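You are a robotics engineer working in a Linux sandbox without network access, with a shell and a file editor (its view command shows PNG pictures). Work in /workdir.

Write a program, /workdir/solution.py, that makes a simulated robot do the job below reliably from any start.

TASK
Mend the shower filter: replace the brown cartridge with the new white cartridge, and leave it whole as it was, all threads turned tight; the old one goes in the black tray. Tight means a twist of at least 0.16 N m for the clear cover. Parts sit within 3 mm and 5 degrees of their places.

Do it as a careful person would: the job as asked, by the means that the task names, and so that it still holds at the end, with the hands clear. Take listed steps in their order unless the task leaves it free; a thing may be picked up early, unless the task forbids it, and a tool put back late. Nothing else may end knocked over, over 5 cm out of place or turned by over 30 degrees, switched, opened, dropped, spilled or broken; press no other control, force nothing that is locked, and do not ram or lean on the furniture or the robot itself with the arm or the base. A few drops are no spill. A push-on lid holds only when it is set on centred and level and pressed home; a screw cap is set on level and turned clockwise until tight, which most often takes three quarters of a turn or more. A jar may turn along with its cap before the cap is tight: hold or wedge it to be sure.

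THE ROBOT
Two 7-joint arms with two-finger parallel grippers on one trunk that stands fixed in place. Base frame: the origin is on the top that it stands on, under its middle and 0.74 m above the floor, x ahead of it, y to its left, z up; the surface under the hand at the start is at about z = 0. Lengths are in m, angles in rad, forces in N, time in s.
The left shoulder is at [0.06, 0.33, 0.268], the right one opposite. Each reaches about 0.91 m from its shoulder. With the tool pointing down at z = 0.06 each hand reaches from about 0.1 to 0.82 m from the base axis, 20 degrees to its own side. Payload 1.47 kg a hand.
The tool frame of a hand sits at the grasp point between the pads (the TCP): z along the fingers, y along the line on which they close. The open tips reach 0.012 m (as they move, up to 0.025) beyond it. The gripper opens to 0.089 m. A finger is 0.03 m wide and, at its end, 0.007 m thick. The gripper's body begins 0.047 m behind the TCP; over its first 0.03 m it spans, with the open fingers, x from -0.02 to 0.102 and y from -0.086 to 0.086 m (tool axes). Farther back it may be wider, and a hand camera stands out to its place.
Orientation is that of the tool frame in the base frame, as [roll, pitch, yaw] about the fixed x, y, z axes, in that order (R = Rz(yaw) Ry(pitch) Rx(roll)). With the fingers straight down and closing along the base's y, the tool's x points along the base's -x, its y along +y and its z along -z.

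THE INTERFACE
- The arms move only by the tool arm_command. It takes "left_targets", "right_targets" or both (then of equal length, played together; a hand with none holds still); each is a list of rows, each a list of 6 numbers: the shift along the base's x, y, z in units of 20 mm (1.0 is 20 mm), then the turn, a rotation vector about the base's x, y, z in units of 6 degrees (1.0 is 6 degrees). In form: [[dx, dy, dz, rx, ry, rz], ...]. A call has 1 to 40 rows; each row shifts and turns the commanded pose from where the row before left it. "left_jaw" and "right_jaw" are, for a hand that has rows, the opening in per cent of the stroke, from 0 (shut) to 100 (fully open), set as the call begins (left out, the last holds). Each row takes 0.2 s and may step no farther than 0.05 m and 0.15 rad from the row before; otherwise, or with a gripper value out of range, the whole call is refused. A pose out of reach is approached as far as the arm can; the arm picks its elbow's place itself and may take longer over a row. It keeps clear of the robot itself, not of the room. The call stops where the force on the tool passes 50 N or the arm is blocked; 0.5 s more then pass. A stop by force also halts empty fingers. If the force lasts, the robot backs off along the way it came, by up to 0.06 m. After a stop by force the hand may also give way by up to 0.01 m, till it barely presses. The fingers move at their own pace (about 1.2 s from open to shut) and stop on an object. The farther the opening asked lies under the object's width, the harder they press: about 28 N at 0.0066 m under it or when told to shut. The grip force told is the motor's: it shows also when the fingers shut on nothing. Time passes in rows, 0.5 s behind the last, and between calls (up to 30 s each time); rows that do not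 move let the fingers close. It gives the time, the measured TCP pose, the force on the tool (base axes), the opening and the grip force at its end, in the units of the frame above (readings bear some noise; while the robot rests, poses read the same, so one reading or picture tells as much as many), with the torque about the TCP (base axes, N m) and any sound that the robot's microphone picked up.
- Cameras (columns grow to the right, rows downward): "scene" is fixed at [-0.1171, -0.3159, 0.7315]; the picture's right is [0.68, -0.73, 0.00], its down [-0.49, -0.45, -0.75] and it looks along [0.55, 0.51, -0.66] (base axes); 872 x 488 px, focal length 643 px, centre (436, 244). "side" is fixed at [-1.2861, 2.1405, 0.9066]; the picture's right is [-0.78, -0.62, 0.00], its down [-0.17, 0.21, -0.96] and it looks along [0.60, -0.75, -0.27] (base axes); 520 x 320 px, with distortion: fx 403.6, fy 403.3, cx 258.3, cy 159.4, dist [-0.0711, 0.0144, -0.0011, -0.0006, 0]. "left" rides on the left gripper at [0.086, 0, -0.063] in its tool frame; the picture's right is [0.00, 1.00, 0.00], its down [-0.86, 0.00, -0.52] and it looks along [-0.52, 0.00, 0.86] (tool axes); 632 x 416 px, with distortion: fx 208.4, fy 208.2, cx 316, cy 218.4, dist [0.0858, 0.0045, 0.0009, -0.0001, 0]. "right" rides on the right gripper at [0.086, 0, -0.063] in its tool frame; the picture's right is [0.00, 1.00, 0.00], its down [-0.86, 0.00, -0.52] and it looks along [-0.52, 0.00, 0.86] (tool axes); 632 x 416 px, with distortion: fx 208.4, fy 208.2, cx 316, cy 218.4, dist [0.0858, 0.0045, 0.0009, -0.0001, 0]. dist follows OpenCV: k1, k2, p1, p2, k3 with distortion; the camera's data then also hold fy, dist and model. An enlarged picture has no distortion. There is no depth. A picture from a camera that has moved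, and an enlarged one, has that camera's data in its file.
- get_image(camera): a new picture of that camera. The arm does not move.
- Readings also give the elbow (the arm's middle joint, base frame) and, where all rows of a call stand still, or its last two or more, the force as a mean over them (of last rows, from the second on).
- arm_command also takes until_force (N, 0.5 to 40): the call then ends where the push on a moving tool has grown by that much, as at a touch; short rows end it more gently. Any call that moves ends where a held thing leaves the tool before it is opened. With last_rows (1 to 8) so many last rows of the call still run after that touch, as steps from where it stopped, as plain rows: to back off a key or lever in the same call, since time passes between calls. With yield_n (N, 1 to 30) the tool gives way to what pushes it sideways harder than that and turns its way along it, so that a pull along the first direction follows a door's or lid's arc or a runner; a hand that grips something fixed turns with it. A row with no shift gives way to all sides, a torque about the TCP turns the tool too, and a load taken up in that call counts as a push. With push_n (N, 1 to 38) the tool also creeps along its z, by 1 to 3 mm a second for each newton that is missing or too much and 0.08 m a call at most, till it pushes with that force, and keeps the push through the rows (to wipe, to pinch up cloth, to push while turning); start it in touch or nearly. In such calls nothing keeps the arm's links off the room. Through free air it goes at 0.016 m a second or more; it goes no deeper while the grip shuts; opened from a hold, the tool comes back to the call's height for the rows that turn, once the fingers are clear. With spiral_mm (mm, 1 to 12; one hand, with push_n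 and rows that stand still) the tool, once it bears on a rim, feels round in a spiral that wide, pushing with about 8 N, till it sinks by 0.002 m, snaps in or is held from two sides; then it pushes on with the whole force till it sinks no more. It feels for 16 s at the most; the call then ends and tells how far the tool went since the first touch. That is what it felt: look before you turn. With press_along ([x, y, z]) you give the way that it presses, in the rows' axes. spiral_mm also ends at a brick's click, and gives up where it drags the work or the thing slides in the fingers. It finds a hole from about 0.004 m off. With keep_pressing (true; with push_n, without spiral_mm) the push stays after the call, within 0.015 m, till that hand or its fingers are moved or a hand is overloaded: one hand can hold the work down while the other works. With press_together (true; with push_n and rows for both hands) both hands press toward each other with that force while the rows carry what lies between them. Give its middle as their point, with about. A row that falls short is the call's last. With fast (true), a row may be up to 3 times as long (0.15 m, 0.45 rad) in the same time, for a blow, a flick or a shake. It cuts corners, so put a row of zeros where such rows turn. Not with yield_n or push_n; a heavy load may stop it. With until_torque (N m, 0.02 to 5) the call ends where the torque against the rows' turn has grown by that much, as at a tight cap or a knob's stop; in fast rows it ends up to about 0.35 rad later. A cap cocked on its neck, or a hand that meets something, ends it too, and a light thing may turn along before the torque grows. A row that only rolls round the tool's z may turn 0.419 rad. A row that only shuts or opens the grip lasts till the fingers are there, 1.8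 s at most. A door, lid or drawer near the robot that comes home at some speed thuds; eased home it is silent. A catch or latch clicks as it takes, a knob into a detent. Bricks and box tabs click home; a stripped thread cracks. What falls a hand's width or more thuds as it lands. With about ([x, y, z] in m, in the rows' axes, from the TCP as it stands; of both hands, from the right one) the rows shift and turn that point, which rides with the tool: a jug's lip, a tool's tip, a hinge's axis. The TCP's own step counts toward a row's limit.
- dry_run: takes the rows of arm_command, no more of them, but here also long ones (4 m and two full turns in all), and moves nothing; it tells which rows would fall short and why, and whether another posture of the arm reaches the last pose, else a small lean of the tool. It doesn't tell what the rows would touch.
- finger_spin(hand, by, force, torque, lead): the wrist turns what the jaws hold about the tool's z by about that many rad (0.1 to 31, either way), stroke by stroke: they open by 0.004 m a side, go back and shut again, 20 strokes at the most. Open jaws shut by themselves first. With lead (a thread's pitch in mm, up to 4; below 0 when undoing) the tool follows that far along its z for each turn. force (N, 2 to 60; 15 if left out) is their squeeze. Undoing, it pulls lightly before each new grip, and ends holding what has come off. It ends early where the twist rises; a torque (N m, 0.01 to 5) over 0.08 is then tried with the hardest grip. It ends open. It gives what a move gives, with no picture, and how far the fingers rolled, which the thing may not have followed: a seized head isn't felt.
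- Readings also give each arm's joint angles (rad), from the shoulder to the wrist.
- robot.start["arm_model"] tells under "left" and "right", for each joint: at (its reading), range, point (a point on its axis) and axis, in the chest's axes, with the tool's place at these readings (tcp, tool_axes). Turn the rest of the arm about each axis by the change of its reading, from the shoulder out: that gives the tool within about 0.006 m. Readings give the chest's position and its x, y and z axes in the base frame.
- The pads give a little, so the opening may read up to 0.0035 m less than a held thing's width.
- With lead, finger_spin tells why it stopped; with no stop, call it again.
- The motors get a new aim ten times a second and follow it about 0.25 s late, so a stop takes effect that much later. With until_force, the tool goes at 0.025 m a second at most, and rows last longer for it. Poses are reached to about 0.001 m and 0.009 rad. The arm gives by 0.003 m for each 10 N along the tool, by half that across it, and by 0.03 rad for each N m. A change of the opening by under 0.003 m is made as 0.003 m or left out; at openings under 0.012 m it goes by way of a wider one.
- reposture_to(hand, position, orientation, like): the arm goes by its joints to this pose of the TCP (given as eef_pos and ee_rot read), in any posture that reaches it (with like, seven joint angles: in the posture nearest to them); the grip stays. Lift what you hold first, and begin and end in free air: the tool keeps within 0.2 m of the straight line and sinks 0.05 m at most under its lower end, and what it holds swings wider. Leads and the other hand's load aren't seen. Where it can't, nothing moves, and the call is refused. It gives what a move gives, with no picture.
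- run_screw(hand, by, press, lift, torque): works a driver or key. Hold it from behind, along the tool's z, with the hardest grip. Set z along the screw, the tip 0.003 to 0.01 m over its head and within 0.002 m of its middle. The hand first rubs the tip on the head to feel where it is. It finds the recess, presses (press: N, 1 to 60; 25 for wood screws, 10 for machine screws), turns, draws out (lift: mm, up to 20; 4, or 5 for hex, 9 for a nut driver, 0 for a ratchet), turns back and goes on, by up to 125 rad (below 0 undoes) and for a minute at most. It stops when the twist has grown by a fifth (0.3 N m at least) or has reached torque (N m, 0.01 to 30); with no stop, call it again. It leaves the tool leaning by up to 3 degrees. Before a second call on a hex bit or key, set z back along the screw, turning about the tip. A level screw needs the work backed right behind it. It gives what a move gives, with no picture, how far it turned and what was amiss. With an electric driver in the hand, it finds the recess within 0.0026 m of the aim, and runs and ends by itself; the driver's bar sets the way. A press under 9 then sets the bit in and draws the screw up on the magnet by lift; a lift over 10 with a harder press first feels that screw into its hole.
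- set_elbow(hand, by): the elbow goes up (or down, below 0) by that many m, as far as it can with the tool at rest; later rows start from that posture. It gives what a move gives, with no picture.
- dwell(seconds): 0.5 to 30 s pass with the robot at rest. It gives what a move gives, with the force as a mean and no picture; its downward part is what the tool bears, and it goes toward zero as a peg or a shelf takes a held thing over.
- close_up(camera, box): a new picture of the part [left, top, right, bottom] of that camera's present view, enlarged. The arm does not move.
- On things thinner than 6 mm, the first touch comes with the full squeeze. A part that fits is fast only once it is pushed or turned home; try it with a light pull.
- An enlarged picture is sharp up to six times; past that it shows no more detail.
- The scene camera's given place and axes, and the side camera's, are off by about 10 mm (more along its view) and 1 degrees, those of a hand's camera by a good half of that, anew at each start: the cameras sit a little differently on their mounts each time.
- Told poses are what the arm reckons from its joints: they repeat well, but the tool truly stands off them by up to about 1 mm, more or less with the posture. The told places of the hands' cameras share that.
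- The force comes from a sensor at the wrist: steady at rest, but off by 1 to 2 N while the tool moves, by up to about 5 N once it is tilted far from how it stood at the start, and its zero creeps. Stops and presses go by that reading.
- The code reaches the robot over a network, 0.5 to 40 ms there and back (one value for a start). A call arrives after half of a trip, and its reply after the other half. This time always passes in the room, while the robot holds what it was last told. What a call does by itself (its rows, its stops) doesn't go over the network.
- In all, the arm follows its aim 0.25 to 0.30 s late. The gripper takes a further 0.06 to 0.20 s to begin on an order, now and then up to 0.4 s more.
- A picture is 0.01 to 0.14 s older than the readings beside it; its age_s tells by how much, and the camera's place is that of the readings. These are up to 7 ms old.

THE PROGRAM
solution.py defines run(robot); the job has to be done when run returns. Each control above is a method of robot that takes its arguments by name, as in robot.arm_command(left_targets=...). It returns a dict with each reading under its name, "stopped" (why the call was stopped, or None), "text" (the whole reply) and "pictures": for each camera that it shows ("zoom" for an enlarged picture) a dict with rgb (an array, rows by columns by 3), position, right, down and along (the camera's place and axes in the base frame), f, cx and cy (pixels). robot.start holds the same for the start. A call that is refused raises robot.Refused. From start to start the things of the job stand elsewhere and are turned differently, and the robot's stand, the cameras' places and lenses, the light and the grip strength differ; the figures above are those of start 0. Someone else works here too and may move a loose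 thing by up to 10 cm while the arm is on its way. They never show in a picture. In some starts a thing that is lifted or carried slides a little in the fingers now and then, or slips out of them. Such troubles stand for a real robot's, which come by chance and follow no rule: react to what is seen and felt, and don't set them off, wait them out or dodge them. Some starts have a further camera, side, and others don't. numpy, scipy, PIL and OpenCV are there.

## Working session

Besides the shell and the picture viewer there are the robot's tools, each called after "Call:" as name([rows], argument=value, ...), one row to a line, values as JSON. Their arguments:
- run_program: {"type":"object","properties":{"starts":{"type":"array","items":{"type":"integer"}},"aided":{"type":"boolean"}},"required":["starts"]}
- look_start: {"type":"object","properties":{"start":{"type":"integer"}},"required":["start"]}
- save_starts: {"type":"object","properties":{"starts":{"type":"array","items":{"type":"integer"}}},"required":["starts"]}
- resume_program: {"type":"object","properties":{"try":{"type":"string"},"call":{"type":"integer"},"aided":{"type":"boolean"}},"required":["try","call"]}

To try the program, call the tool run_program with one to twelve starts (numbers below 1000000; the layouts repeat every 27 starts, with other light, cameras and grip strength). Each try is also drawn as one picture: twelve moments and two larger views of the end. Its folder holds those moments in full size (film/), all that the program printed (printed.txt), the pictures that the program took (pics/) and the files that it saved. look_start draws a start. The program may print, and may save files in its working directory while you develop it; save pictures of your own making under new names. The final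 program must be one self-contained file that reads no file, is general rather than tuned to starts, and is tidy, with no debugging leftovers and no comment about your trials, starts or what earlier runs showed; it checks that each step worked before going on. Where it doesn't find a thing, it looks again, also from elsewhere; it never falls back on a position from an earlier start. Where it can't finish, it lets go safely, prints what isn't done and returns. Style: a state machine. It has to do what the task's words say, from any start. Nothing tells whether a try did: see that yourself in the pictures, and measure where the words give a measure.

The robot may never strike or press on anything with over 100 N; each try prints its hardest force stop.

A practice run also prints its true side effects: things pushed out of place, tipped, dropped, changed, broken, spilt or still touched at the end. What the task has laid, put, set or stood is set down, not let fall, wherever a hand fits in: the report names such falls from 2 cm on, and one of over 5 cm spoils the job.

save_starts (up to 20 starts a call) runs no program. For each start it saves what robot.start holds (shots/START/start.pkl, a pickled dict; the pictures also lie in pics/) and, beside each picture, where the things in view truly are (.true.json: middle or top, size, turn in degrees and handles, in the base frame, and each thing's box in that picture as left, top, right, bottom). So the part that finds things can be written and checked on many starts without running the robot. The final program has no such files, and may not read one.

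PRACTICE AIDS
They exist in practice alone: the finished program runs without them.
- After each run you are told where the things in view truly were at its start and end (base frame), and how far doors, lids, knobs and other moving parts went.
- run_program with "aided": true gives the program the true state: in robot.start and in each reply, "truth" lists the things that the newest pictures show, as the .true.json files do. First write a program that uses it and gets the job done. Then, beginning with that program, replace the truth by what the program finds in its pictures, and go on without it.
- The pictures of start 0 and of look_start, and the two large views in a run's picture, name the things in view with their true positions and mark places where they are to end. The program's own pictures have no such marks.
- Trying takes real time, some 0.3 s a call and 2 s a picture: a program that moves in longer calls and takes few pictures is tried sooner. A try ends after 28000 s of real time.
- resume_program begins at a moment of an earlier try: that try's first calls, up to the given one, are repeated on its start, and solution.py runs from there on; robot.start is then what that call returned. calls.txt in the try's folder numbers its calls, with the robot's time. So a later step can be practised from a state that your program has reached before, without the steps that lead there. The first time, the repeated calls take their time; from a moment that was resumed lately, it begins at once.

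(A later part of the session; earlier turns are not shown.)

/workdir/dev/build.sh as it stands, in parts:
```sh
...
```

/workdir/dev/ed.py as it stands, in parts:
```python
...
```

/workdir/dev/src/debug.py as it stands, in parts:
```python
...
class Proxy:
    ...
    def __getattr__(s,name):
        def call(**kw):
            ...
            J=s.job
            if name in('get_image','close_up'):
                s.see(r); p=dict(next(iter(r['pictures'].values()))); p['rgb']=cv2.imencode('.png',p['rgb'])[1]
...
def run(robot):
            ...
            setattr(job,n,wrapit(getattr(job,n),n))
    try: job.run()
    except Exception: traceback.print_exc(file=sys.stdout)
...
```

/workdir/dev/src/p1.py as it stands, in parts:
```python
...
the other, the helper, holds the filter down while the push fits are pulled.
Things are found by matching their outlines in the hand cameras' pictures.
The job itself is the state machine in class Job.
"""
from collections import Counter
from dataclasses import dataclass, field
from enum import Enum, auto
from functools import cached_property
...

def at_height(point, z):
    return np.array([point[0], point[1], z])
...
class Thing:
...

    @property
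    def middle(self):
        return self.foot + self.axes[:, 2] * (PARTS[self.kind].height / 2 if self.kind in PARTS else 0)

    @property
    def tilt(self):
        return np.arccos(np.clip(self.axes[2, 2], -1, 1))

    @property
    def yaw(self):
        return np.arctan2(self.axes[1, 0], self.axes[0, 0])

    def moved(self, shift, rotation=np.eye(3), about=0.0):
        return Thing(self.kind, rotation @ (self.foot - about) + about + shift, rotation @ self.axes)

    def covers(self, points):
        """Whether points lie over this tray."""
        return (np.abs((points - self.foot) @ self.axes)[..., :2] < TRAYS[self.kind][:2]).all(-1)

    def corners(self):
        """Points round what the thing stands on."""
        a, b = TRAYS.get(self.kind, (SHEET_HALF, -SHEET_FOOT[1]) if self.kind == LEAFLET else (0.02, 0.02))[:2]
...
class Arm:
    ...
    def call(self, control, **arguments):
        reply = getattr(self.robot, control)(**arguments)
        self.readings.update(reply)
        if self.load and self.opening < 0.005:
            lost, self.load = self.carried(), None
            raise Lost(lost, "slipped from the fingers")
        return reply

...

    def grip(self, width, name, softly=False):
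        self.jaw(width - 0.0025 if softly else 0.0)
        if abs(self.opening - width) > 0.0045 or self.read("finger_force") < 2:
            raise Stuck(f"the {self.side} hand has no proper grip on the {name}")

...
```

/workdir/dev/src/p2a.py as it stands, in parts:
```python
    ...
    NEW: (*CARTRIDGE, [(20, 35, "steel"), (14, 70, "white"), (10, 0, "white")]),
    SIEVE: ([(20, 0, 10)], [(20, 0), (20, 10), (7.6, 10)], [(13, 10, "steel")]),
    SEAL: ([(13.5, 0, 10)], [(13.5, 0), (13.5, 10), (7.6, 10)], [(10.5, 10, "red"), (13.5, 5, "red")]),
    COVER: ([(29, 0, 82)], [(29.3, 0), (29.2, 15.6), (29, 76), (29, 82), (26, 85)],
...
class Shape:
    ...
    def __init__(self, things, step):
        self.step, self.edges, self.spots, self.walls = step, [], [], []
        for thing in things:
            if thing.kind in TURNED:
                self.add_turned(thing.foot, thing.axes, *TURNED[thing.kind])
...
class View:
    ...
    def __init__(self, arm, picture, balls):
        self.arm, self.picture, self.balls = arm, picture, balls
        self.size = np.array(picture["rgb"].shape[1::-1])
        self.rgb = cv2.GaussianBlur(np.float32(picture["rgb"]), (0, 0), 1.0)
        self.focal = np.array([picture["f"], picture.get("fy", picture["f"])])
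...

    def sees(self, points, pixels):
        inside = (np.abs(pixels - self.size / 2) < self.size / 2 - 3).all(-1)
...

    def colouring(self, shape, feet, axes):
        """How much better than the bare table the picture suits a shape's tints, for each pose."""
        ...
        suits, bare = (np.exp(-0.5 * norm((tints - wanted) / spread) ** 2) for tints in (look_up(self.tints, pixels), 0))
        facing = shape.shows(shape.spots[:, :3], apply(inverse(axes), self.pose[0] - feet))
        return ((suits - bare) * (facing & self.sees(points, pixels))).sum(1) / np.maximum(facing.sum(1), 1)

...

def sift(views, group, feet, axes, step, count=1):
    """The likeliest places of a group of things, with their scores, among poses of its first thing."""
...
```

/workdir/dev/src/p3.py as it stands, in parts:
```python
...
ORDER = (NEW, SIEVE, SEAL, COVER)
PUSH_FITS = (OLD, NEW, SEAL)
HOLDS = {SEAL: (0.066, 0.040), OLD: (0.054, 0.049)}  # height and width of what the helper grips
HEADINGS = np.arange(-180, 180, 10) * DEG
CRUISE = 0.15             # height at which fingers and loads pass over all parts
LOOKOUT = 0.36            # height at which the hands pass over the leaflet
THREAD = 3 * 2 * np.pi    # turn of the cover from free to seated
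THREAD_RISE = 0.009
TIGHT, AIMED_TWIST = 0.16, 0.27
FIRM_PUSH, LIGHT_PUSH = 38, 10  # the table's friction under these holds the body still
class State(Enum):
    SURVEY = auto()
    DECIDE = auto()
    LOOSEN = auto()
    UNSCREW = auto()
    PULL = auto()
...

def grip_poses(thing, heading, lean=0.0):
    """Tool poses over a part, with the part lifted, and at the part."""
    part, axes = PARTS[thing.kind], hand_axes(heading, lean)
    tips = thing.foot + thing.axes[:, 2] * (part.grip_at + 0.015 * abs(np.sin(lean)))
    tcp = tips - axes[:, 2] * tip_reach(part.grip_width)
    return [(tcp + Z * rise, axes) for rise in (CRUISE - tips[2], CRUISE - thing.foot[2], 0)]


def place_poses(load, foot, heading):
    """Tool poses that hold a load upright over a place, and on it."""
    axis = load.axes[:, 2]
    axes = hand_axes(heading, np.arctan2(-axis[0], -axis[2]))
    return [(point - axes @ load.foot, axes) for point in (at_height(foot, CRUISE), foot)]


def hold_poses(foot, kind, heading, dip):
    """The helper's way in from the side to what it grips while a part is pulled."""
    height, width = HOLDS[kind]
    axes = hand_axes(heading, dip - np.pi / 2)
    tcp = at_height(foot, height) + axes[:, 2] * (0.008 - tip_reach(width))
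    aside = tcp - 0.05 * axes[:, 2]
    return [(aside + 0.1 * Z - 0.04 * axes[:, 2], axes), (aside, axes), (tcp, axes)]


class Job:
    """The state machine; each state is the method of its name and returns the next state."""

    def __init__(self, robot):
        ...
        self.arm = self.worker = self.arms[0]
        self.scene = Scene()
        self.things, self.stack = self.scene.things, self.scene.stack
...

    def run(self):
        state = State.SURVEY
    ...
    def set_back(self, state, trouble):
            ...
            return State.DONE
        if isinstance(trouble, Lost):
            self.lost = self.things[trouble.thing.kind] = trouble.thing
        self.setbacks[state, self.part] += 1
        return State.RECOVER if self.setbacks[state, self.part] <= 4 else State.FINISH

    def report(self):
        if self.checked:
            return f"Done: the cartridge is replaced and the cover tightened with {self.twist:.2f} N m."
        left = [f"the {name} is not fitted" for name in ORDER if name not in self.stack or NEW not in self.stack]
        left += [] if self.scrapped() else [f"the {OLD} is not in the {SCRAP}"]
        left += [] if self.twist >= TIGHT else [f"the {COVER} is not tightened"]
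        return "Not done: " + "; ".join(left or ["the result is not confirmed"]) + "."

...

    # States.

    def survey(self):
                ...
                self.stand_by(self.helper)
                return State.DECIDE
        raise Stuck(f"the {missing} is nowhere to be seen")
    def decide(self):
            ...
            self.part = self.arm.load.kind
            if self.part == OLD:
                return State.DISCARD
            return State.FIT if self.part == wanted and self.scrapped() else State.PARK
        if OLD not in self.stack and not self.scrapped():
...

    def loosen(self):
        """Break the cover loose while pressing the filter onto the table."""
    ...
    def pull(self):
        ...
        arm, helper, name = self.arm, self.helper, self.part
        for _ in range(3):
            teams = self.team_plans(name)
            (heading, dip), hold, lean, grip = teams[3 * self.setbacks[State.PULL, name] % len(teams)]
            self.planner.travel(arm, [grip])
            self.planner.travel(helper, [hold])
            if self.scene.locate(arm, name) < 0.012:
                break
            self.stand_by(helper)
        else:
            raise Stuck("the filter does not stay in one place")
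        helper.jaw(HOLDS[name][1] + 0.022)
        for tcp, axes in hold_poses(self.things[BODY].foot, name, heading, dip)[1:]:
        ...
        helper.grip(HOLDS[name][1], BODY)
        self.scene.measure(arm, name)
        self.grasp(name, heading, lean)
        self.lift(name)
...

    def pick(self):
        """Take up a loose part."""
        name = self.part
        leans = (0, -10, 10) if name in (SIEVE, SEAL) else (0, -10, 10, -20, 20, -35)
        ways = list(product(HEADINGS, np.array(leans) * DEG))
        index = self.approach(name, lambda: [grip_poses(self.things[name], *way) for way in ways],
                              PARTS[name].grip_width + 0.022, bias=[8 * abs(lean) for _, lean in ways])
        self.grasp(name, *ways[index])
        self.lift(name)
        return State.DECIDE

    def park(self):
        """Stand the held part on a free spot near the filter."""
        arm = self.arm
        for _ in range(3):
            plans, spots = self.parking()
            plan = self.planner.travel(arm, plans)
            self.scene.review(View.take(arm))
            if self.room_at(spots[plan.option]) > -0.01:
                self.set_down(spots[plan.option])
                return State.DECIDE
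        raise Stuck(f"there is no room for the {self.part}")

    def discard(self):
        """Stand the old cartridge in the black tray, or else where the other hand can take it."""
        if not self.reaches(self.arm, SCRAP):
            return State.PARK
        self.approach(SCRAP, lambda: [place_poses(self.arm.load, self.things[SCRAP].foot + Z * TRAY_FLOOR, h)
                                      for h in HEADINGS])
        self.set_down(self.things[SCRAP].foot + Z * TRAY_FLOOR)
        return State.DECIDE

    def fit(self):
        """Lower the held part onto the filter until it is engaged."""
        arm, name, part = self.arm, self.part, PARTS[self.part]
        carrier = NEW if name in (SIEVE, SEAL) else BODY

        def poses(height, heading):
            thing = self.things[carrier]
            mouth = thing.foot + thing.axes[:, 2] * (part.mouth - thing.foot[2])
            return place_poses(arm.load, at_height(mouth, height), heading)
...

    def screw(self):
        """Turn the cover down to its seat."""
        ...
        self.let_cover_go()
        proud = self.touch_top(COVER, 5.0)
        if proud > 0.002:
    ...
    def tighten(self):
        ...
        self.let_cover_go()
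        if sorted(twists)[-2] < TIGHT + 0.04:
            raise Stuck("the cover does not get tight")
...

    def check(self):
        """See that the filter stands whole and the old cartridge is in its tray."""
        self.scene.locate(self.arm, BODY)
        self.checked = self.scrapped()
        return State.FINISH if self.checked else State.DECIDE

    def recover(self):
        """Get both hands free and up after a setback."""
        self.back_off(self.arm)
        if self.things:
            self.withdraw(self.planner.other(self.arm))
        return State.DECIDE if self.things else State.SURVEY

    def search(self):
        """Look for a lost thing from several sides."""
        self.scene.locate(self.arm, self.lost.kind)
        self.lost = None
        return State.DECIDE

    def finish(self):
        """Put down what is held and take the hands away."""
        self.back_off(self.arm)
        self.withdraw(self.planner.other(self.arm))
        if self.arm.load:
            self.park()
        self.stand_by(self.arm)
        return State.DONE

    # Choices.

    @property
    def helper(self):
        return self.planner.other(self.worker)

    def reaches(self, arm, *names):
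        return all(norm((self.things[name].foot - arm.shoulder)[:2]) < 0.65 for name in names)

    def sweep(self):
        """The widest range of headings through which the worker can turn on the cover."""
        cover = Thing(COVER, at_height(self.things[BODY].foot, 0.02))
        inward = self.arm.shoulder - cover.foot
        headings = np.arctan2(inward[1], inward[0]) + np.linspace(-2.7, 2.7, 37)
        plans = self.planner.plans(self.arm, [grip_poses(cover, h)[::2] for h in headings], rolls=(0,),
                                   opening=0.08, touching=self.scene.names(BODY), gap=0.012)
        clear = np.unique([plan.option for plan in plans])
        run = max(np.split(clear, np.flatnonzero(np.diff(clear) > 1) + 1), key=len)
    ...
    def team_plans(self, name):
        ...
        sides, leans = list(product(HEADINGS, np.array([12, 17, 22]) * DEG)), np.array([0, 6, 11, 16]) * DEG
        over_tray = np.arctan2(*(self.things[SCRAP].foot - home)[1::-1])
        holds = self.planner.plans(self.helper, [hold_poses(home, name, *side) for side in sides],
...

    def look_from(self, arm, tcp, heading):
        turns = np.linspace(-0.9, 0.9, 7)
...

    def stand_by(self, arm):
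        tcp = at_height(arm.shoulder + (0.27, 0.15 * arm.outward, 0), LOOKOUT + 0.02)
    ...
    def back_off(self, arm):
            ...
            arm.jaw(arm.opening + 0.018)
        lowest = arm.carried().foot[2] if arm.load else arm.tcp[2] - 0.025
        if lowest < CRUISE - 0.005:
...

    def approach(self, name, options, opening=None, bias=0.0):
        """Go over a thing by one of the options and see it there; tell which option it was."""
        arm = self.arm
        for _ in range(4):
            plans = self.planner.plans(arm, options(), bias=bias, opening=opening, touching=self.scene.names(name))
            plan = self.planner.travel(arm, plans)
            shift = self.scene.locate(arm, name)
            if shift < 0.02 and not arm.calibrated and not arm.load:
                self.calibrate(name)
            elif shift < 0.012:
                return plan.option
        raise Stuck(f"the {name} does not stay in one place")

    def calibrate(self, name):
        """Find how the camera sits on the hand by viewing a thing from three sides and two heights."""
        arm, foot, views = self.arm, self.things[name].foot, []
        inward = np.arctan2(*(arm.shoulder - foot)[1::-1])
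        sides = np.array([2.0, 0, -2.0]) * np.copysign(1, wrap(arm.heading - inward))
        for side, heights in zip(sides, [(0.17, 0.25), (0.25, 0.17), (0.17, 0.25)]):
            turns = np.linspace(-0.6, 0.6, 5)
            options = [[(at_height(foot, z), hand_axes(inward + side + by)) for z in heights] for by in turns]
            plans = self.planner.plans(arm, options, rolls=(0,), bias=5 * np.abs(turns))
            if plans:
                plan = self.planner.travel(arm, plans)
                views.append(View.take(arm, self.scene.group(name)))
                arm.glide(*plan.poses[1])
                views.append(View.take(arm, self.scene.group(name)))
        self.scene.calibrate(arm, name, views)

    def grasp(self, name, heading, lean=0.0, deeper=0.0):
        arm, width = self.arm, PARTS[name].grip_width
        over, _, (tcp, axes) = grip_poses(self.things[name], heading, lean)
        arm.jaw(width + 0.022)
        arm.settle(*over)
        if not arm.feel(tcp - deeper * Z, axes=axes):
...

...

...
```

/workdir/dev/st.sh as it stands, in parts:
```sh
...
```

```bash
cd /workdir/dev; python3 - <<'E'
from ed import *
f='src/p2a.py'
sub(f,('''        self.size = np.array(picture["rgb"].shape[1::-1])
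''','''        self.hand = arm.tcp, arm.axes
        self.size = np.array(picture["rgb"].shape[1::-1])
'''),
('''    def sees(self''','''    def frame(self, points, margin):
        """A box round points as the camera sees them from where its hand is now."""
        points = (points[:, None] + margin * np.array([X, Y, -X, -Y])).reshape(-1, 3)
        pixels = self.project((points - self.arm.tcp) @ self.arm.axes @ self.hand[1].T + self.hand[0])
        low, high = np.clip([pixels.min(0), pixels.max(0)], 0, self.size)
        half = np.maximum(high - low, self.size / 6) / 2
        middle = np.clip((low + high) / 2, half, self.size - half)
        return np.r_[middle - half, middle + half].astype(int).tolist()

    def blank(self, thing):
        """Leave out the part of the picture that a thing fills."""
        outline = self.project(Shape([thing], 0.008).edges[:, :3])
        cv2.fillConvexPoly(self.depths, cv2.convexHull(np.int32(outline / 8)), 0)

    def sees(self'''),
('''    def colouring(self, shape, feet, axes):''','''    def colouring(self, shape, feet, axes, hastily):'''),
('''        facing = shape.shows(shape.spots[:, :3], apply(inverse(axes), self.pose[0] - feet))
''','''        facing = suits >= 0 if hastily else shape.shows(shape.spots[:, :3], apply(inverse(axes), self.pose[0] - feet))
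'''))
between(f,'def sift(',None,'''def sift(views, group, feet, axes, step, count=1, fallen=False):
    """The likeliest places of a group of things, with their scores, near given poses of its first thing."""
    first, random = group[0], np.random.default_rng(0)
    shape = Shape([thing.moved(-first.foot, first.axes.T, first.foot) for thing in group], 0.008)
    middle = (first.middle - first.foot) @ first.axes

    def best(feet, axes, slack, keep):
        scores = np.zeros(len(feet))
        for view, some in product(views, np.array_split(np.arange(len(feet)), 1 + len(feet) // 500)):
            scores[some] += view.colouring(shape, feet[some], axes[some], hastily=not slack)
            scores[some] += slack and view.edging(shape, feet[some], axes[some], slack)[0]
        order = np.argsort(-scores)[:keep]
        return scores[order], feet[order], axes[order]

    _, feet, axes = best(*best(feet, axes, 0, 6000)[1:], step / 2, 300)
    found = []
    while len(feet) and len(found) < 2 * count + 1:
        foot, turned = feet[:1], axes[:1]
        for width in np.repeat([1.0, 0.5, 0.25], 1 + fallen):
            nudges = np.vstack([np.zeros(6), random.normal(0, 0.6 * width, (200 if fallen else 80, 6))])
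            nudges *= (step, step, step * fallen, 0.2 * fallen, 0.2 * fallen, 0.12)
            turns = Rotation.from_rotvec(nudges[:, 3:]).as_matrix() @ turned
            score, foot, turned = best(foot + nudges[:, :3] + (turned - turns) @ middle, turns, width * step / 3, 1)
        found.append((score[0], [t.moved(foot[0] - first.foot, turned[0] @ first.axes.T, first.foot) for t in group]))
        apart = (norm(feet - feet[0]) > 2.5 * step) | (np.abs(axes - axes[0]).max((1, 2)) > 0.6)
        feet, axes = feet[apart], axes[apart]
    return sorted(found, key=lambda place: -place[0])[:count]
''')
f='src/p1.py'
sub(f,('''    @property
    def tilt(self):
        return np.arccos(np.clip(self.axes[2, 2], -1, 1))

    @property
    def yaw(self):
        return np.arctan2(self.axes[1, 0], self.axes[0, 0])
''','''    @property
    def tilt(self):
        return np.arccos(np.clip(self.axes[2, 2], -1, 1))

    @property
    def fallen(self):
        return self.tilt > 25 * DEG

    @property
    def bottom(self):
        """The height of this part's lowest point."""
        part = PARTS[self.kind]
        return self.middle[2] - part.height / 2 * abs(np.cos(self.tilt)) - part.radius * np.sin(self.tilt)

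    @property
    def grip_width(self):
        return 2 * PARTS[self.kind].radius if self.fallen else PARTS[self.kind].grip_width

    def axis_at(self, z):
        return self.foot + self.axes[:, 2] * (z - self.foot[2]) / self.axes[2, 2]
'''),
('''        self.readings.update(reply)
        if self.load and self.opening < 0.005:
''','''        self.readings.update(reply)
        if self.load and "left the tool" in (reply["stopped"] or ""):
            self.readings.update(self.robot.dwell(seconds=1.5))
        if self.load and self.opening < 0.005:
'''),
('''    def grip(self, width, name, softly=False):
        self.jaw(width - 0.0025 if softly else 0.0)
        if abs(self.opening - width) > 0.0045 or self.read("finger_force") < 2:
''','''    def grip(self, width, name):
        self.jaw(0.0)
        if not -0.0045 < width - self.opening < (0.012 if name == SEAL else 0.0045):
'''),
('''def at_height(point, z):''','''def bearing(vector):
    return np.arctan2(vector[1], vector[0])


def at_height(point, z):'''),
('from collections import Counter\n','from collections import Counter\nfrom contextlib import suppress\n'))
E
cat > src/p2b.py <<'E'


# ------------------------------------------------------------------- scene

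# How finely a thing is searched for: the step in m, and the headings in degrees.
SEARCH_STEPS = {BODY: (0.007, range(0, 180, 15)), SCRAP: (0.015, range(0, 180, 10)),
                SPARES: (0.02, range(0, 180, 10)), LEAFLET: (0.025, range(0, 360, 6))}
LIKELY = 0.2  # score in a whole picture from which a place is worth a closer look
CLEAR = 0.36  # share of a thing's outline that has to lie on edges in an enlarged picture


@dataclass
class Sighting:
    fit: float
    view: View
    seen: Thing  # the group's first thing as it appears, with the camera's errors
    group: list


class Scene:
    """What is known of the things, and the ways to renew it from pictures."""

    def __init__(self, arms):
        self.arms = arms
        self.things = {}  # all that is not in a hand
        self.stack = []   # the parts on the filter's body, from below
        self.whole = {}   # each arm's newest whole picture

    def names(self, name):
        """The names of all that moves along with a thing."""
        return [BODY] + self.stack if name == BODY or name in self.stack else [name]

    def group(self, name):
        return [self.things[n] for n in self.names(name)]

    def note(self, group):
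        self.things.update({thing.kind: thing for thing in group})

    def shift(self, name, by):
        self.note([thing.moved(by) for thing in self.group(name)])

    def floor(self, points):
        return TRAY_FLOOR * sum(self.things[name].covers(points) for name in TRAYS)

    def carrier(self, name):
        """The thing on whose axis a part sits in the filter."""
        return self.things[self.stack[0] if name in (SIEVE, SEAL) and self.stack else BODY]

    def mount(self, name, z):
        carrier = self.carrier(name)
        self.things[name] = Thing(name, carrier.axis_at(z), carrier.axes)
        if name not in self.stack:
            self.stack.append(name)

    # Poses in which a thing may be, each as feet, axes and the step between them.

    def standing(self, kind, middle, reach):
        step, headings = SEARCH_STEPS.get(kind, (0.006, [0]))
        feet = grid(middle, reach, step)
        if kind in PARTS:
            feet[:, 2] = self.floor(feet)
        return np.repeat(feet, len(headings), 0), turn(Z, np.tile(headings, len(feet)) * DEG), step

    def toppled(self, kind, middle, reach):
        part, spots = PARTS[kind], grid(middle, reach, 0.009)
        axes = np.vstack([turn(Z, np.arange(0, 360, 15) * DEG) @ turn(Y, np.pi / 2), turn(Y, [np.pi])])
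        rise = np.where(axes[:, 2, 2] < -0.5, part.height / 2, part.radius)
        middles = spots[:, None] + Z * (self.floor(spots)[:, None] + rise)[..., None]
        return (middles - axes[:, :, 2] * part.height / 2).reshape(-1, 3), np.tile(axes, (len(spots), 1, 1)), 0.009

    def perched(self, kind):
        part, random = PARTS[kind], np.random.default_rng(0)
        axes = Rotation.random(100000, random).as_matrix()
        top = part.mouth + max(part.radius, part.height / 2)
        middles = self.things[BODY].foot + random.uniform((-0.05, -0.05, 0.02), (0.05, 0.05, top), (len(axes), 3))
        return middles - axes[:, :, 2] * part.height / 2, axes, 0.011

    def threaded(self, kind):
        carrier, heights = self.carrier(kind), np.arange(PARTS[kind].seat, PARTS[kind].mouth + 0.002, 0.003)
        return np.array([carrier.axis_at(z) for z in heights]), np.array([carrier.axes] * len(heights)), 0.003

    # Pictures.

    def look(self, arm, group=None, hands=True):
        """Take a picture, enlarged on a group of things if one is given."""
        balls = np.vstack([np.column_stack(a.balls(a.joints)[:2]) for a in self.arms if hands or a is not arm])
        if group is None:
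            self.whole[arm] = View(arm, arm.call("get_image", camera=arm.side)["pictures"][arm.side], balls)
            return self.whole[arm]
        box = self.whole[arm].frame(Shape(group, 0.008).edges[:, :3], 0.018)
        return View(arm, arm.robot.close_up(camera=arm.side, box=box)["pictures"]["zoom"], balls)

    def discover(self, views):
        """Find all things in pictures of the whole workplace; tell what is missing."""
        for name in (LEAFLET, SCRAP, SPARES, BODY, NEW):
            inside = [OLD, SIEVE, SEAL, COVER] if name == BODY else []
            group = [Thing(name, np.zeros(3))] + [Thing(kind, Z * PARTS[kind].seat) for kind in inside]
            region = (self.things[SPARES].foot, 0.16) if name == NEW else WORKPLACE
            score, group = sift(views, group, *self.standing(name, *region), count=3)[0]
            if score < 3 * LIKELY:
                self.things.clear()
                return name
            self.note(group)
            for view in views * (name == LEAFLET):
                view.blank(group[0])
        self.stack[:] = [OLD, SIEVE, SEAL, COVER]
        return None

    def sight(self, arm, group, fallen=False):
        """Match a group of things in an enlarged picture; what is inside the filter may lean in it."""
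        view, pivot = self.look(arm, group), group[0].middle
        inside = [thing.kind for thing in group[1:] if thing.kind != COVER]

        def placed(offsets):
            lean, rotation = Rotation.from_rotvec([(*offsets[6:], 0), offsets[3:6]]).as_matrix()
            return [(thing.moved(0, lean, group[1].foot) if thing.kind in inside else thing)
                    .moved(offsets[:3], rotation, pivot) for thing in group]

        height, tilt = (0.006, 0.1) if fallen else (0.0007, 0.005) if arm.calibrated else (0.005, 0.015)
        offsets, fit = view.match(placed, np.array([0.004, 0.004, height, tilt, tilt, 0.06, 0.02, 0.02]))
        return Sighting(fit, view, placed(offsets)[0], placed(offsets * (1, 1, fallen, fallen, fallen, 1, 1, 1)))

    def follow(self, view, name, reach):
        """Find a thing within some reach of its last place; None if it is not seen there."""
        group = self.group(name)
        first, fallen = group[0], group[0].tilt > 0.01
        poses = (first.foot[None], first.axes[None], 0.006) if fallen else self.standing(first.kind, first.foot, reach)
        for score, group in sift([view], group, *poses, count=1 if reach < 0.03 else 3, fallen=fallen):
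            if first.kind not in TURNED:
                sighting = Sighting(score - LIKELY, view, group[0], group)
            else:
                sighting = self.sight(view.arm, group, fallen) if score > LIKELY or reach < 0.03 else None
            if sighting and sighting.fit > CLEAR and not self.taken(sighting.seen):
                self.note(sighting.group)
                return sighting
        return None

    def taken(self, thing):
        """Whether the other cartridge is at this one's place."""
        twin = self.things.get({OLD: NEW, NEW: OLD}.get(thing.kind))
        return twin is not None and norm(twin.middle - thing.middle) < 0.02

    def review(self, arm, but=()):
        """Take a whole picture and follow the things in it that have left their places."""
        view, still = self.look(arm), (np.zeros((1, 3)), np.eye(3)[None])
        for name in sorted(set(self.things) - {*self.stack, *but}, key=lambda name: (name != LEAFLET, name)):
            shape = Shape(self.group(name), 0.008)
            edging, share = view.edging(shape, *still, 0.005)
            near = name not in TURNED or norm(self.things[name].foot - view.pose[0]) < 0.4
            if near and share > 0.6 and edging + view.colouring(shape, *still, hastily=False) < 1.5 * LIKELY * share:
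                self.follow(view, name, 0.13)
            if name == LEAFLET:
                view.blank(self.things[LEAFLET])
        return view

    def locate(self, arm, name):
        """See a thing at or near its last place."""
        view = self.review(arm, but=self.names(name))
        sighting = self.follow(view, name, 0.015 if name in TURNED else 0.13) or self.follow(view, name, 0.13)
        if not sighting:
            raise Lost(self.group(name)[0], "is not at its place")
        return sighting

    def seek(self, arm, name):
        """Look under the hand for a thing that may have fallen; tell whether it is found."""
        view = self.review(arm, but=self.names(name))
        if name not in PARTS:
            return bool(self.follow(view, name, 0.25))
        pools = [self.standing(name, view.pose[0], 0.27), self.threaded(name), self.perched(name)]
        pools += [self.toppled(name, view.pose[0], 0.27)] if name not in (SIEVE, SEAL) else []
        places = [place for pool in pools for place in sift([view], self.group(name), *pool, count=2, fallen=True)]
        sightings = [(score, self.sight(arm, group, fallen=True)) for score, group in places
                     if score > LIKELY and not self.taken(group[0])]
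        if not sightings:
            return False
        sighting = max(sightings, key=lambda pair: pair[0] + 3 * pair[1].fit)[1]
        sighting = self.sight(arm, sighting.group, fallen=True)
        return sighting.fit > CLEAR + 0.1 and self.accept(sighting.seen)

    def accept(self, thing):
        """Note where a part has come to rest, unless it cannot be there."""
        name, part = thing.kind, PARTS[thing.kind]
        if name in (SIEVE, SEAL) and thing.tilt > np.pi / 2:
            thing = thing.moved(0, turn(thing.axes[:, 0], np.pi), thing.middle)
        floor = self.floor(thing.middle)
        if not thing.fallen and norm(thing.foot - self.carrier(name).axis_at(thing.foot[2])) < 0.006:
            if thing.foot[2] < part.seat - 0.004:
                return False
            self.mount(name, thing.foot[2])
        elif thing.tilt < 8 * DEG and abs(thing.foot[2] - floor) < 0.008:
            self.things[name] = Thing(name, at_height(thing.middle, floor))
        else:
            self.things[name] = thing
        return thing.bottom > floor - 0.008

    def inspect(self, arm):
        """See how the held part sits between the fingers, which may have squashed it."""
        held, axes = arm.carried(), arm.axes
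        squash = axes @ np.diag([1, arm.opening / PARTS[SEAL].grip_width if held.kind == SEAL else 1, 1]) @ axes.T

        def placed(offsets, form=squash):
            return [held.moved(axes @ offsets[:3], form @ Rotation.from_rotvec(axes[:, :2] @ offsets[3:]).as_matrix(),
                               arm.tcp + 0.015 * axes[:, 2])]

        view = self.look(arm, [held], hands=False)
        offsets, fit = max((view.match(placed, np.array([slide, 0.0007, slide, 0.015, 25 * slide]))
                            for slide in (0.0015, 0.005)), key=lambda found: found[1])
        if fit > 0.7 * CLEAR:
            arm.take(placed(offsets, np.eye(3))[0])

    def calibrate(self, arm, sightings):
        """Correct the camera's mount so that the filter, as seen from several sides, stands upright in one place."""
        rows, wanted = [np.eye(6, 8) / np.repeat([0.005, 0.012], 3)[:, None]], [np.zeros(6)]
        for sighting in sightings:
            (eye, axes), seen = sighting.view.pose, sighting.seen
            for shift, lever, aim, error, noise in ((axes, seen.foot - eye, -np.eye(3, 2), seen.foot, 0.0006),
                                                    (0 * axes, Z, np.zeros((3, 2)), seen.axes[:, 2] - Z, 0.004)):
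                rows.append(np.hstack([shift, np.cross(axes.T, lever).T, aim]) / noise)
                wanted.append(-error / noise)
        solution, misfit = np.linalg.lstsq(np.vstack(rows), np.concatenate(wanted), rcond=None)[:2]
        if misfit[0] > 100:
            raise Stuck("the views of the filter disagree")
        arm.mount, arm.calibrated = solution[:6], True
        self.shift(BODY, at_height(solution[6:], 0) - self.things[BODY].foot)
E
python3 - <<'E'
import sys; sys.path.insert(0,'/workdir/dev')
from ed import *
sub('/workdir/dev/src/p2a.py',('''        for thing in things:
            if thing.kind in TURNED:''','''        closed = any(thing.kind == COVER for thing in things)
        for thing in things:
            if closed and thing.kind not in (BODY, COVER):
                continue
            if thing.kind in TURNED:'''),
('[(20, 0), (20, 10), (7.6, 10)], [(13, 10, "steel")]','[(20, 0), (20, 10), (7.6, 0), (7.6, 10)], [(13, 0, "steel"), (13, 10, "steel")]'),
('[(13.5, 0), (13.5, 10), (7.6, 10)], [(10.5, 10, "red"), (13.5, 5, "red")]','[(13.5, 0), (13.5, 10), (7.6, 0), (7.6, 10)],\n           [(10.5, 0, "red"), (13.5, 5, "red"), (10.5, 10, "red")]'))
E
```

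```text
(no output)
```

```bash
cd /workdir/dev; cp src/p3.py p3_old.py; python3 - <<'E'
from ed import *
f='src/p3.py'
sub(f,('''PUSH_FITS = (OLD, NEW, SEAL)
''','''PUSH_FITS = {NEW: 22, SEAL: 8}  # the push that the grip gives them; the finger tips do the rest
'''),('0.16, 0.27','0.16, 0.30'),('''    DECIDE = auto()
''','''    DECIDE = auto()
    CALIBRATE = auto()
'''))
between(f,'def grip_poses','def hold_poses','''def grip_poses(thing, heading, lean=0.0):
    """Tool poses over a part, with the part lifted, and at the part."""
    part, axes = PARTS[thing.kind], hand_axes(heading, lean)
    if thing.fallen:
        tips = thing.middle + axes[:, 2] * min(0.008, part.height / 3)
    else:
        tips = thing.foot + thing.axes[:, 2] * (part.grip_at + 0.015 * abs(axes[:, 0] @ thing.axes[:, 2]))
    tcp = tips - axes[:, 2] * tip_reach(thing.grip_width)
    return [(tcp + Z * rise, axes) for rise in (max(CRUISE - tips[2], 0.04), CRUISE - thing.bottom, 0)]


def righting_lean(axis):
    """The lean of the hand that turns an axis, given in tool axes, upward."""
    return np.arctan2(-axis[0], -axis[2])


def place_poses(load, spot, heading):
    """Tool poses that hold a load beside a spot, over it and on it: upright, or else lying."""
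    lean = righting_lean(load.axes[:, 2])
    upright = -78 * DEG < lean < 55 * DEG
    axes = hand_axes(heading, lean if upright else lean - np.copysign(np.pi / 2, lean))
    held, over = load.moved(0, axes), at_height(spot, CRUISE)
    base = held.foot if upright else at_height(held.middle, held.bottom)
    return [(point - base, axes) for point in (over + 0.025 * turn(Z, heading) @ X, over, spot)]


''')
between(f,'        self.scene = Scene()','    def run(self)','''        self.scene = Scene(self.arms)
        self.things, self.stack = self.scene.things, self.scene.stack
        self.planner = Planner(self.arms, self.things)
        self.part = None     # the part in work
        self.lost = None     # the thing to search for
        self.seated = True   # whether the top part of the stack is known to be home
        self.afresh = False  # whether the part in work is to be put down and taken anew
        self.twist = 0.0     # with which the cover was tightened
        self.checked = False
        self.setbacks = Counter()

''')
between(f,'        if isinstance(trouble, Lost):','    def report','''        self.setbacks[state, self.part] += 1
        count = self.setbacks[state, self.part]
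        if isinstance(trouble, Lost):
            self.lost, self.afresh = trouble.thing.kind, False
            self.things[self.lost] = trouble.thing
        elif state in (State.FIT, State.SCREW) or state is State.PRESS and self.part != NEW:
            self.afresh = count % 2 == 0
        return State.RECOVER if count <= (1 if state in (State.SURVEY, State.SEARCH) else 5) else State.FINISH

''')
between(f,'    # States.','    def loosen','''    def astray(self, name):
        """Whether a loose part has to be moved before the work goes on."""
        thing = self.things[name]
        if name == OLD:
            return not self.scrapped()
        gap = self.things[BODY].distance(at_height(thing.middle, 0.02)) - PARTS[name].radius
        return thing.fallen or gap < 0.012 or self.things[SCRAP].covers(thing.middle)

    # States.

    def survey(self):
        """Find the things from above and share out the work between the hands."""
        for arm in self.arms:
            arm.rise(max(LOOKOUT - arm.tcp[2], 0.0))
        views = []
        for places in LOOKOUTS:
            for (x, y, heading), arm in product(places, self.arms):
                with suppress(NoWay):
                    self.look_from(arm, np.array([x, y * arm.outward, LOOKOUT]), heading * DEG * arm.outward)
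                views.append(self.scene.look(arm))
            missing = self.scene.discover(views)
            if not missing:
                self.arm = self.worker = min(self.arms, key=lambda arm: norm(self.things[NEW].foot - arm.shoulder))
                self.stand_by(self.helper)
                return State.DECIDE
        raise Stuck(f"the {missing} is nowhere to be seen")

    def decide(self):
        """Choose the next step, its part and its hand from where the parts are."""
        if self.lost:
            return State.SEARCH
        wanted = ORDER[min(len(self.stack), 3)]
        if self.arm.load:
            self.part = self.arm.load.kind
            ready = self.part == wanted and self.scrapped() and self.arm is self.worker and not self.afresh
            return State.DISCARD if self.part == OLD else State.FIT if ready else State.PARK
        strays = [name for name in (*ORDER, OLD) if name not in self.stack and self.astray(name)]
        if strays:
            self.part, state = strays[0], State.PICK
        elif OLD in self.stack or self.afresh and not self.seated:
            self.part = self.stack[-1]
            state = {COVER: State.LOOSEN, SIEVE: State.PICK}.get(self.part, State.PULL)
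        elif not self.seated:
            self.part = self.stack[-1]
            state = State.SCREW if self.part == COVER else State.PRESS
        else:
            self.part = wanted
            state = State.PICK if wanted not in self.stack else State.TIGHTEN if self.twist < TIGHT else State.CHECK
        self.use(self.hand_for(self.part))
        return state if self.arm.calibrated else State.CALIBRATE

    def calibrate(self):
        """Find how the camera sits on the hand by viewing the filter from three sides."""
        arm, sightings = self.arm, []
        inward, turns = bearing(arm.shoulder - self.things[BODY].foot), np.linspace(-0.6, 0.6, 5)
        for side in np.array([2.0, 0, -2.0]) * np.copysign(1, wrap(arm.heading - inward)):
            options = [[(at_height(self.things[BODY].foot, 0.17), hand_axes(inward + side + by))] for by in turns]
            with suppress(NoWay):
                self.planner.travel(arm, self.planner.plans(arm, options, rolls=(0,), bias=5 * np.abs(turns), gap=0.015))
                sightings.append(self.scene.locate(arm, BODY))
        if len(sightings) < 2:
            raise NoWay("the hand cannot get round the filter")
        self.scene.calibrate(arm, sightings)
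        return State.DECIDE

''')
between(f,'        for _ in range(3):\n            teams','        helper.jaw(HOLDS','''        for _ in range(3):
            planned = self.things[BODY].foot
            heading, dip, lean = self.team_up(name)
            if norm(self.scene.locate(arm, name).group[0].foot - planned) < 0.012:
                break
            self.stand_by(helper)
        else:
            raise Stuck("the filter does not stay in one place")
''')
sub(f,('''        self.scene.measure(arm, name)
        self.grasp(name, heading, lean)''','''        sighting = self.scene.sight(arm, self.scene.group(name))
        if sighting.fit > CLEAR:
            self.scene.note(sighting.group)
        self.grasp(name, heading, lean)'''),
('''THREAD = 3''','''LOOKOUTS = [((0.27, 0.2, 0), (0.45, 0.2, 180)), ((0.36, 0.3, -90), (0.36, 0.12, -135)),
            ((0.52, 0.3, -120), (0.22, 0.3, -45))]  # rounds of x, y and heading for the left hand
THREAD = 3'''))
between(f,'    def pick(self)','    def screw(self)','''    def pick(self):
        """Take up a loose part, with the fingers as nearly along its axis as there is room for."""
        name, thing = self.part, self.things[self.part]
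        leans = (0, -10, 10) if name in (SIEVE, SEAL) else (0, -10, 10, -20, 20, -35)
        askew = thing.tilt > 0.1
        turns = (0, np.pi) if np.sin(thing.tilt) > 0.1 else HEADINGS

        def ways():
            along = bearing(self.things[name].axes[:, 2]) if len(turns) == 2 else 0
            return [(along + by, lean * DEG) for by, lean in product(turns, range(-55, 30, 5) if askew else leans)]

        slants = [way[1] if name == OLD else righting_lean(thing.axes[:, 2] @ hand_axes(*way)) for way in ways()]
        index = self.approach(name, lambda: [grip_poses(self.things[name], *way) for way in ways()],
                              thing.grip_width + 0.022, bias=8 * np.abs(slants))
        self.afresh |= thing.fallen
        self.grasp(name, *ways()[index])
        self.lift(name)
        return State.DECIDE

    def park(self):
        """Put the held part on a free spot near the filter."""
        for _ in range(3):
            plans, spots = self.parking()
            plan = self.planner.travel(self.arm, plans)
            self.scene.review(self.arm)
            if self.room_at(spots[plan.option]) > -0.01:
                self.set_down(spots[plan.option])
                return State.DECIDE
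        raise Stuck(f"there is no room for the {self.part}")

    def discard(self):
        """Put the old cartridge in the black tray, or else where the other hand can take it."""
        if not self.reaches(self.arm, SCRAP):
            return State.PARK
        self.approach(SCRAP, lambda: [place_poses(self.arm.load, self.things[SCRAP].foot + Z * TRAY_FLOOR, h)
                                      for h in HEADINGS])
        self.set_down(self.things[SCRAP].foot + Z * TRAY_FLOOR)
        return State.DECIDE

    def fit(self):
        """Lower the held part onto the filter until it is engaged."""
        arm, name, part = self.arm, self.part, PARTS[self.part]

        def poses(height, heading):
            return place_poses(arm.load, at_height(self.scene.carrier(name).axis_at(part.mouth), height), heading)

        heading = HEADINGS[self.approach(BODY, lambda: [poses(part.seat, h) for h in HEADINGS])]
        self.scene.inspect(arm)
        arm.settle(*poses(part.mouth + 0.008, heading)[-1], within=0.0005)
        home = poses(part.seat, heading)[-1][0]
        arm.feel(home, 3.0, pace=0.002)
        if name != COVER and self.setbacks[State.FIT, name] and arm.carried().foot[2] > part.mouth - 0.003:
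            arm.rest(4, push_n=10, spiral_mm=4, press_along=[0, 0, -1])
            arm.ease()
        arm.bear(home[2], PUSH_FITS.get(name, 4))
        arm.ease()
        self.scene.inspect(arm)
        engaged = {COVER: part.seat + THREAD_RISE + 0.002, SEAL: part.mouth + 0.002}.get(name, part.mouth - 0.003)
        height = arm.carried().foot[2]
        if height > engaged:
            raise Stuck(f"the {name} does not go on")
        self.release()
        self.scene.mount(name, part.seat if name == SIEVE else height)
        self.seated = False
        return State.DECIDE

    def press(self):
        """Press the top part home with the finger tips and check its height."""
        name = self.part
        self.approach(name, lambda: [grip_poses(self.things[name], h) for h in HEADINGS],
                      bias=np.abs(wrap(HEADINGS - self.arm.heading - self.setbacks[State.PRESS, name] * np.pi / 2)))
        self.touch_top(name, firmly=name in PUSH_FITS)
        return State.DECIDE

''')
between(f,'        proud = self.touch_top(COVER','        return State.DECIDE','''        self.touch_top(COVER)
''')
sub(f,('TIGHT + 0.04','TIGHT + 0.08'))
between(f,'    def check(self)','    # Choices.','''    def check(self):
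        """See that the old cartridge is in its tray and the filter stands closed."""
        self.view_from_above(OLD)
        self.view_from_above(BODY)
        self.checked = self.scrapped()
        return State.FINISH if self.checked else State.DECIDE

    def recover(self):
        """Get both hands free and up after a setback."""
        self.back_off(self.arm)
        if self.things:
            self.withdraw(self.planner.other(self.arm))
        return State.DECIDE if self.things else State.SURVEY

    def search(self):
        """Look for a lost thing from its last place, and then from farther and farther round it."""
        name, last = self.lost, self.things[self.lost]
        places = [(last.middle, self.arm.heading + by) for by in (0, 2)]
        places += [(spot, 2.0 * i) for i, spot in enumerate(sorted(grid(WORKPLACE[0], (0.22, 0.44), 0.21),
                                                                   key=lambda spot: norm(spot - last.middle)))]
        for spot, heading in places:
            with suppress(NoWay):
                self.use(self.arm if norm((spot - self.arm.shoulder)[:2]) < REACH else self.planner.other(self.arm))
                self.look_from(self.arm, at_height(spot, 0.22), heading, or_higher=(0.07, 0.14))
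                if self.scene.seek(self.arm, name):
                    self.lost, self.seated = None, self.seated and name not in self.stack
                    return State.DECIDE
        raise Stuck(f"the {name} is nowhere to be seen")

    def finish(self):
        """Put down what is held and take the hands away."""
        self.back_off(self.arm)
        with suppress(Stuck):
            self.withdraw(self.planner.other(self.arm))
            if self.arm.load:
                self.park()
        if self.arm.load:
            self.arm.feel(at_height(self.arm.tcp, 0))
            self.release()
        self.stand_by(self.arm)
        return State.DONE

''')
between(f,'    def reaches','    def sweep','''    def reaches(self, arm, *names):
        return all(norm((self.things[name].foot - arm.shoulder)[:2]) < REACH for name in names)

    def hand_for(self, name):
        if name in self.stack:
            return self.worker
        if name == OLD and self.reaches(self.helper, OLD, SCRAP) and not self.reaches(self.worker, SCRAP):
            return self.helper
        return self.worker if self.reaches(self.worker, name) else self.helper

''')
sub(f,('''LOOKOUT = 0.36 ''','''REACH = 0.65              # how far from under its shoulder a hand works from above
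LOOKOUT = 0.36 '''),
('''        inward = self.arm.shoulder - cover.foot
        headings = np.arctan2(inward[1], inward[0]) + np''','''        headings = bearing(self.arm.shoulder - cover.foot) + np'''),
('np.arctan2(*(self.things[SCRAP].foot - home)[1::-1])','bearing(self.things[SCRAP].foot - home)'),
('np.arctan2(*(arm.shoulder - arm.tcp)[1::-1])','bearing(arm.shoulder - arm.tcp)'),
('''        if self.part == OLD:
            spots = [s for s in spots if norm((s - other.shoulder)[:2]) < 0.62]
''','''        taker = other if self.part == OLD else self.worker
        spots = [s for s in spots if norm((s - taker.shoulder)[:2]) < REACH - 0.03]
'''),
('''        lowest = arm.carried().foot[2] if''','''        lowest = arm.carried().bottom if'''))
between(f,'    def look_from','    def stand_by','''    def look_from(self, arm, tcp, heading, or_higher=()):
        ways = list(product(np.linspace(-0.9, 0.9, 7), (0, *or_higher)))
        options = [[(tcp + Z * rise, hand_axes(heading + by))] for by, rise in ways]
        self.planner.travel(arm, self.planner.plans(arm, options, bias=np.abs(ways) @ (5, 40), gap=0.015))

    def view_from_above(self, name):
        self.look_from(self.arm, at_height(self.things[name].middle, CRUISE + 0.025), self.arm.heading, (0.1, 0.2))
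        self.scene.locate(self.arm, name)

    def team_up(self, name):
        """Bring both hands near a mounted part; tell their heading, the helper's dip and the worker's lean."""
        teams = self.team_plans(name)
        for (heading, dip), hold, lean, grip in teams[3 * self.setbacks[State.PULL, name] % len(teams)::2]:
            with suppress(NoWay):
                self.planner.travel(self.worker, [grip])
                self.planner.travel(self.helper, [hold])
                return heading, dip, lean
        raise NoWay("the hands cannot both get at the filter")

''')
between(f,'    def approach','    def regrip','''    def approach(self, name, options, opening=None, bias=0.0):
        """Go over a thing by one of the options and see it there; tell which option it was."""
        arm = self.arm
        for _ in range(4):
            planned, touching = self.things[name].middle, self.scene.names(name)
            plans = (self.planner.plans(arm, options(), bias=bias, opening=opening, touching=touching)
                     or self.planner.plans(arm, options(), bias=bias, opening=opening, touching=[*touching, *TURNED]))
            plan = self.planner.travel(arm, plans)
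            self.scene.locate(arm, name)
            if norm(self.things[name].middle - planned) < 0.012:
                return plan.option
        raise Stuck(f"the {name} does not stay in one place")

    def grasp(self, name, heading, lean=0.0, deeper=0.0):
        """Close the hand on a part; tell the twist on the wrist just before."""
        arm, width = self.arm, self.things[name].grip_width
        over, _, (tcp, axes) = grip_poses(self.things[name], heading, lean)
        arm.jaw(width + 0.022)
        arm.settle(*over)
        if not arm.feel(tcp - deeper * Z, axes=axes):
            raise Stuck(f"the fingers meet something over the {name}")
        zero = arm.twist
        arm.grip(width, name)
        return zero

    def lift(self, name):
        arm = self.arm
        arm.take(self.things.pop(name))
        if name in self.stack:
            self.stack.remove(name)
            self.seated = True
            arm.rise(PARTS[name].mouth + 0.005 - arm.carried().foot[2], pace=0.004)
        arm.rise(CRUISE - arm.carried().bottom, pace=0.015)

    def release(self):
        arm, thing = self.arm, self.arm.carried()
        self.things[thing.kind], arm.load = thing, None
        arm.jaw(thing.grip_width + 0.014)
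        arm.rise(CRUISE + 0.025 - arm.tcp[2], pace=0.015)

    def set_down(self, spot):
        arm, name = self.arm, self.part
        self.scene.inspect(arm)
        _, over, (tcp, axes) = place_poses(arm.load, spot, arm.heading)
        arm.settle(*over)
        if not arm.feel(tcp + 0.012 * Z):
            raise Stuck(f"the {name} meets something on its way down")
        if arm.feel(tcp - 0.012 * Z, 3.0, pace=0.002):
            raise Stuck(f"nothing bears the {name}")
        self.release()
        self.afresh = False
        if not self.things[name].fallen:
            self.things[name] = Thing(name, spot)
        self.view_from_above(name)

    def touch_top(self, name, firmly=False):
        """Press on the top part of the stack, astride the stem, and feel whether it is down on its seat."""
        arm, part, thing = self.arm, PARTS[name], self.things[name]
        top = part.seat + (DRUM if name == NEW else part.height) + tip_reach(0.018)
        arm.jaw(0.018)
        arm.settle(at_height(thing.foot + thing.axes[:, 2] * part.height, CRUISE + 0.025), hand_axes(arm.heading), 0.001)
        arm.feel(at_height(arm.tcp, top - 0.006), pace=0.003)
        if firmly:
            arm.bear(top - 0.006, FIRM_PUSH)
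            arm.ease()
            arm.rise(0.004)
            arm.feel(at_height(arm.tcp, top - 0.006), pace=0.002)
        proud = arm.tcp[2] - top
        arm.rise(CRUISE + 0.025 - arm.tcp[2])
        if proud < -0.004:
            self.stack.remove(name)
            self.seated = True
            raise Lost(thing, "is not on the filter")
        self.seated = proud < 0.002
        self.things[name] = Thing(name, thing.axis_at(part.seat + (0 if self.seated else proud)), thing.axes)
        if not self.seated:
            raise Stuck(f"the {name} stands {proud * 1000:.0f} mm over its seat")

    def clamp_cover(self, heading):
        """Take the cover deep in the hand and press on it; tell the twist on the free wrist."""
        self.approach(COVER, lambda: [grip_poses(self.things[COVER], heading)], STROKE)
        zero = self.grasp(COVER, heading, deeper=0.015)
        self.arm.bear(self.arm.tcp[2] - 0.02, FIRM_PUSH - 8)
        self.arm.rest(3, push_n=FIRM_PUSH, keep_pressing=True)
        return zero

''')
f='src/debug.py'
sub(f,('''    try: job.run()''','''    def err(t):
        if NAMES[t.kind] not in TRUTH: return t.foot
        T=TRUTH[NAMES[t.kind]]; c=np.array(T['centre'])
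        if t.kind in PARTS: return '%s e%s tilt %.0f/%s'%(t.kind[:5],np.round(1000*(t.middle-c),1),t.tilt/DEG,T['tilt'])
        return '%s e%s yaw %.0f'%(t.kind[:5],np.round(1000*(t.foot-c)[:2],1),wrap(2*(bearing(t.axes[:,0])-T['yaw']*DEG))/2/DEG)
    def spy(obj,n,show):
        f=getattr(obj,n)
        def traced(*a,**k): r=f(*a,**k); print('      V',n,*show(r,*a,**k)); return r
        setattr(obj,n,traced)
    S=job.scene; FIT=[]; m0=View.match
    def m1(*a,**k): r=m0(*a,**k); FIT.append(round(r[1],2)); return r
    View.match=m1
    spy(S,'sight',lambda r,*a,**k:('fit %.2f'%r.fit,err(r.group[0]),err(r.group[-1]) if len(r.group)>1 else ''))
    spy(S,'inspect',lambda r,arm:('fit',*FIT[-2:],err(arm.carried()),'load',arm.load.foot,arm.load.axes[:,2]))
    spy(S,'discover',lambda r,v:(r,*[err(t) for k,t in S.things.items() if k not in S.stack]))
    spy(S,'calibrate',lambda r,arm,s:(arm.mount,err(S.things[BODY])))
    s0=sift
    def s1(*a,**k): r=s0(*a,**k); print('      V sift',len(a[2]),*['%.2f'%x[0] for x in r],err(r[0][1][0])); return r
    globals()['sift']=s1
    try: job.run()'''),
('''if name in('get_image','close_up'):''','''if name in('get_image','close_up'):'''))
E
./build.sh debug
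```

```text
1239 /workdir/solution.pycat: p2.py: No such file or directory
```

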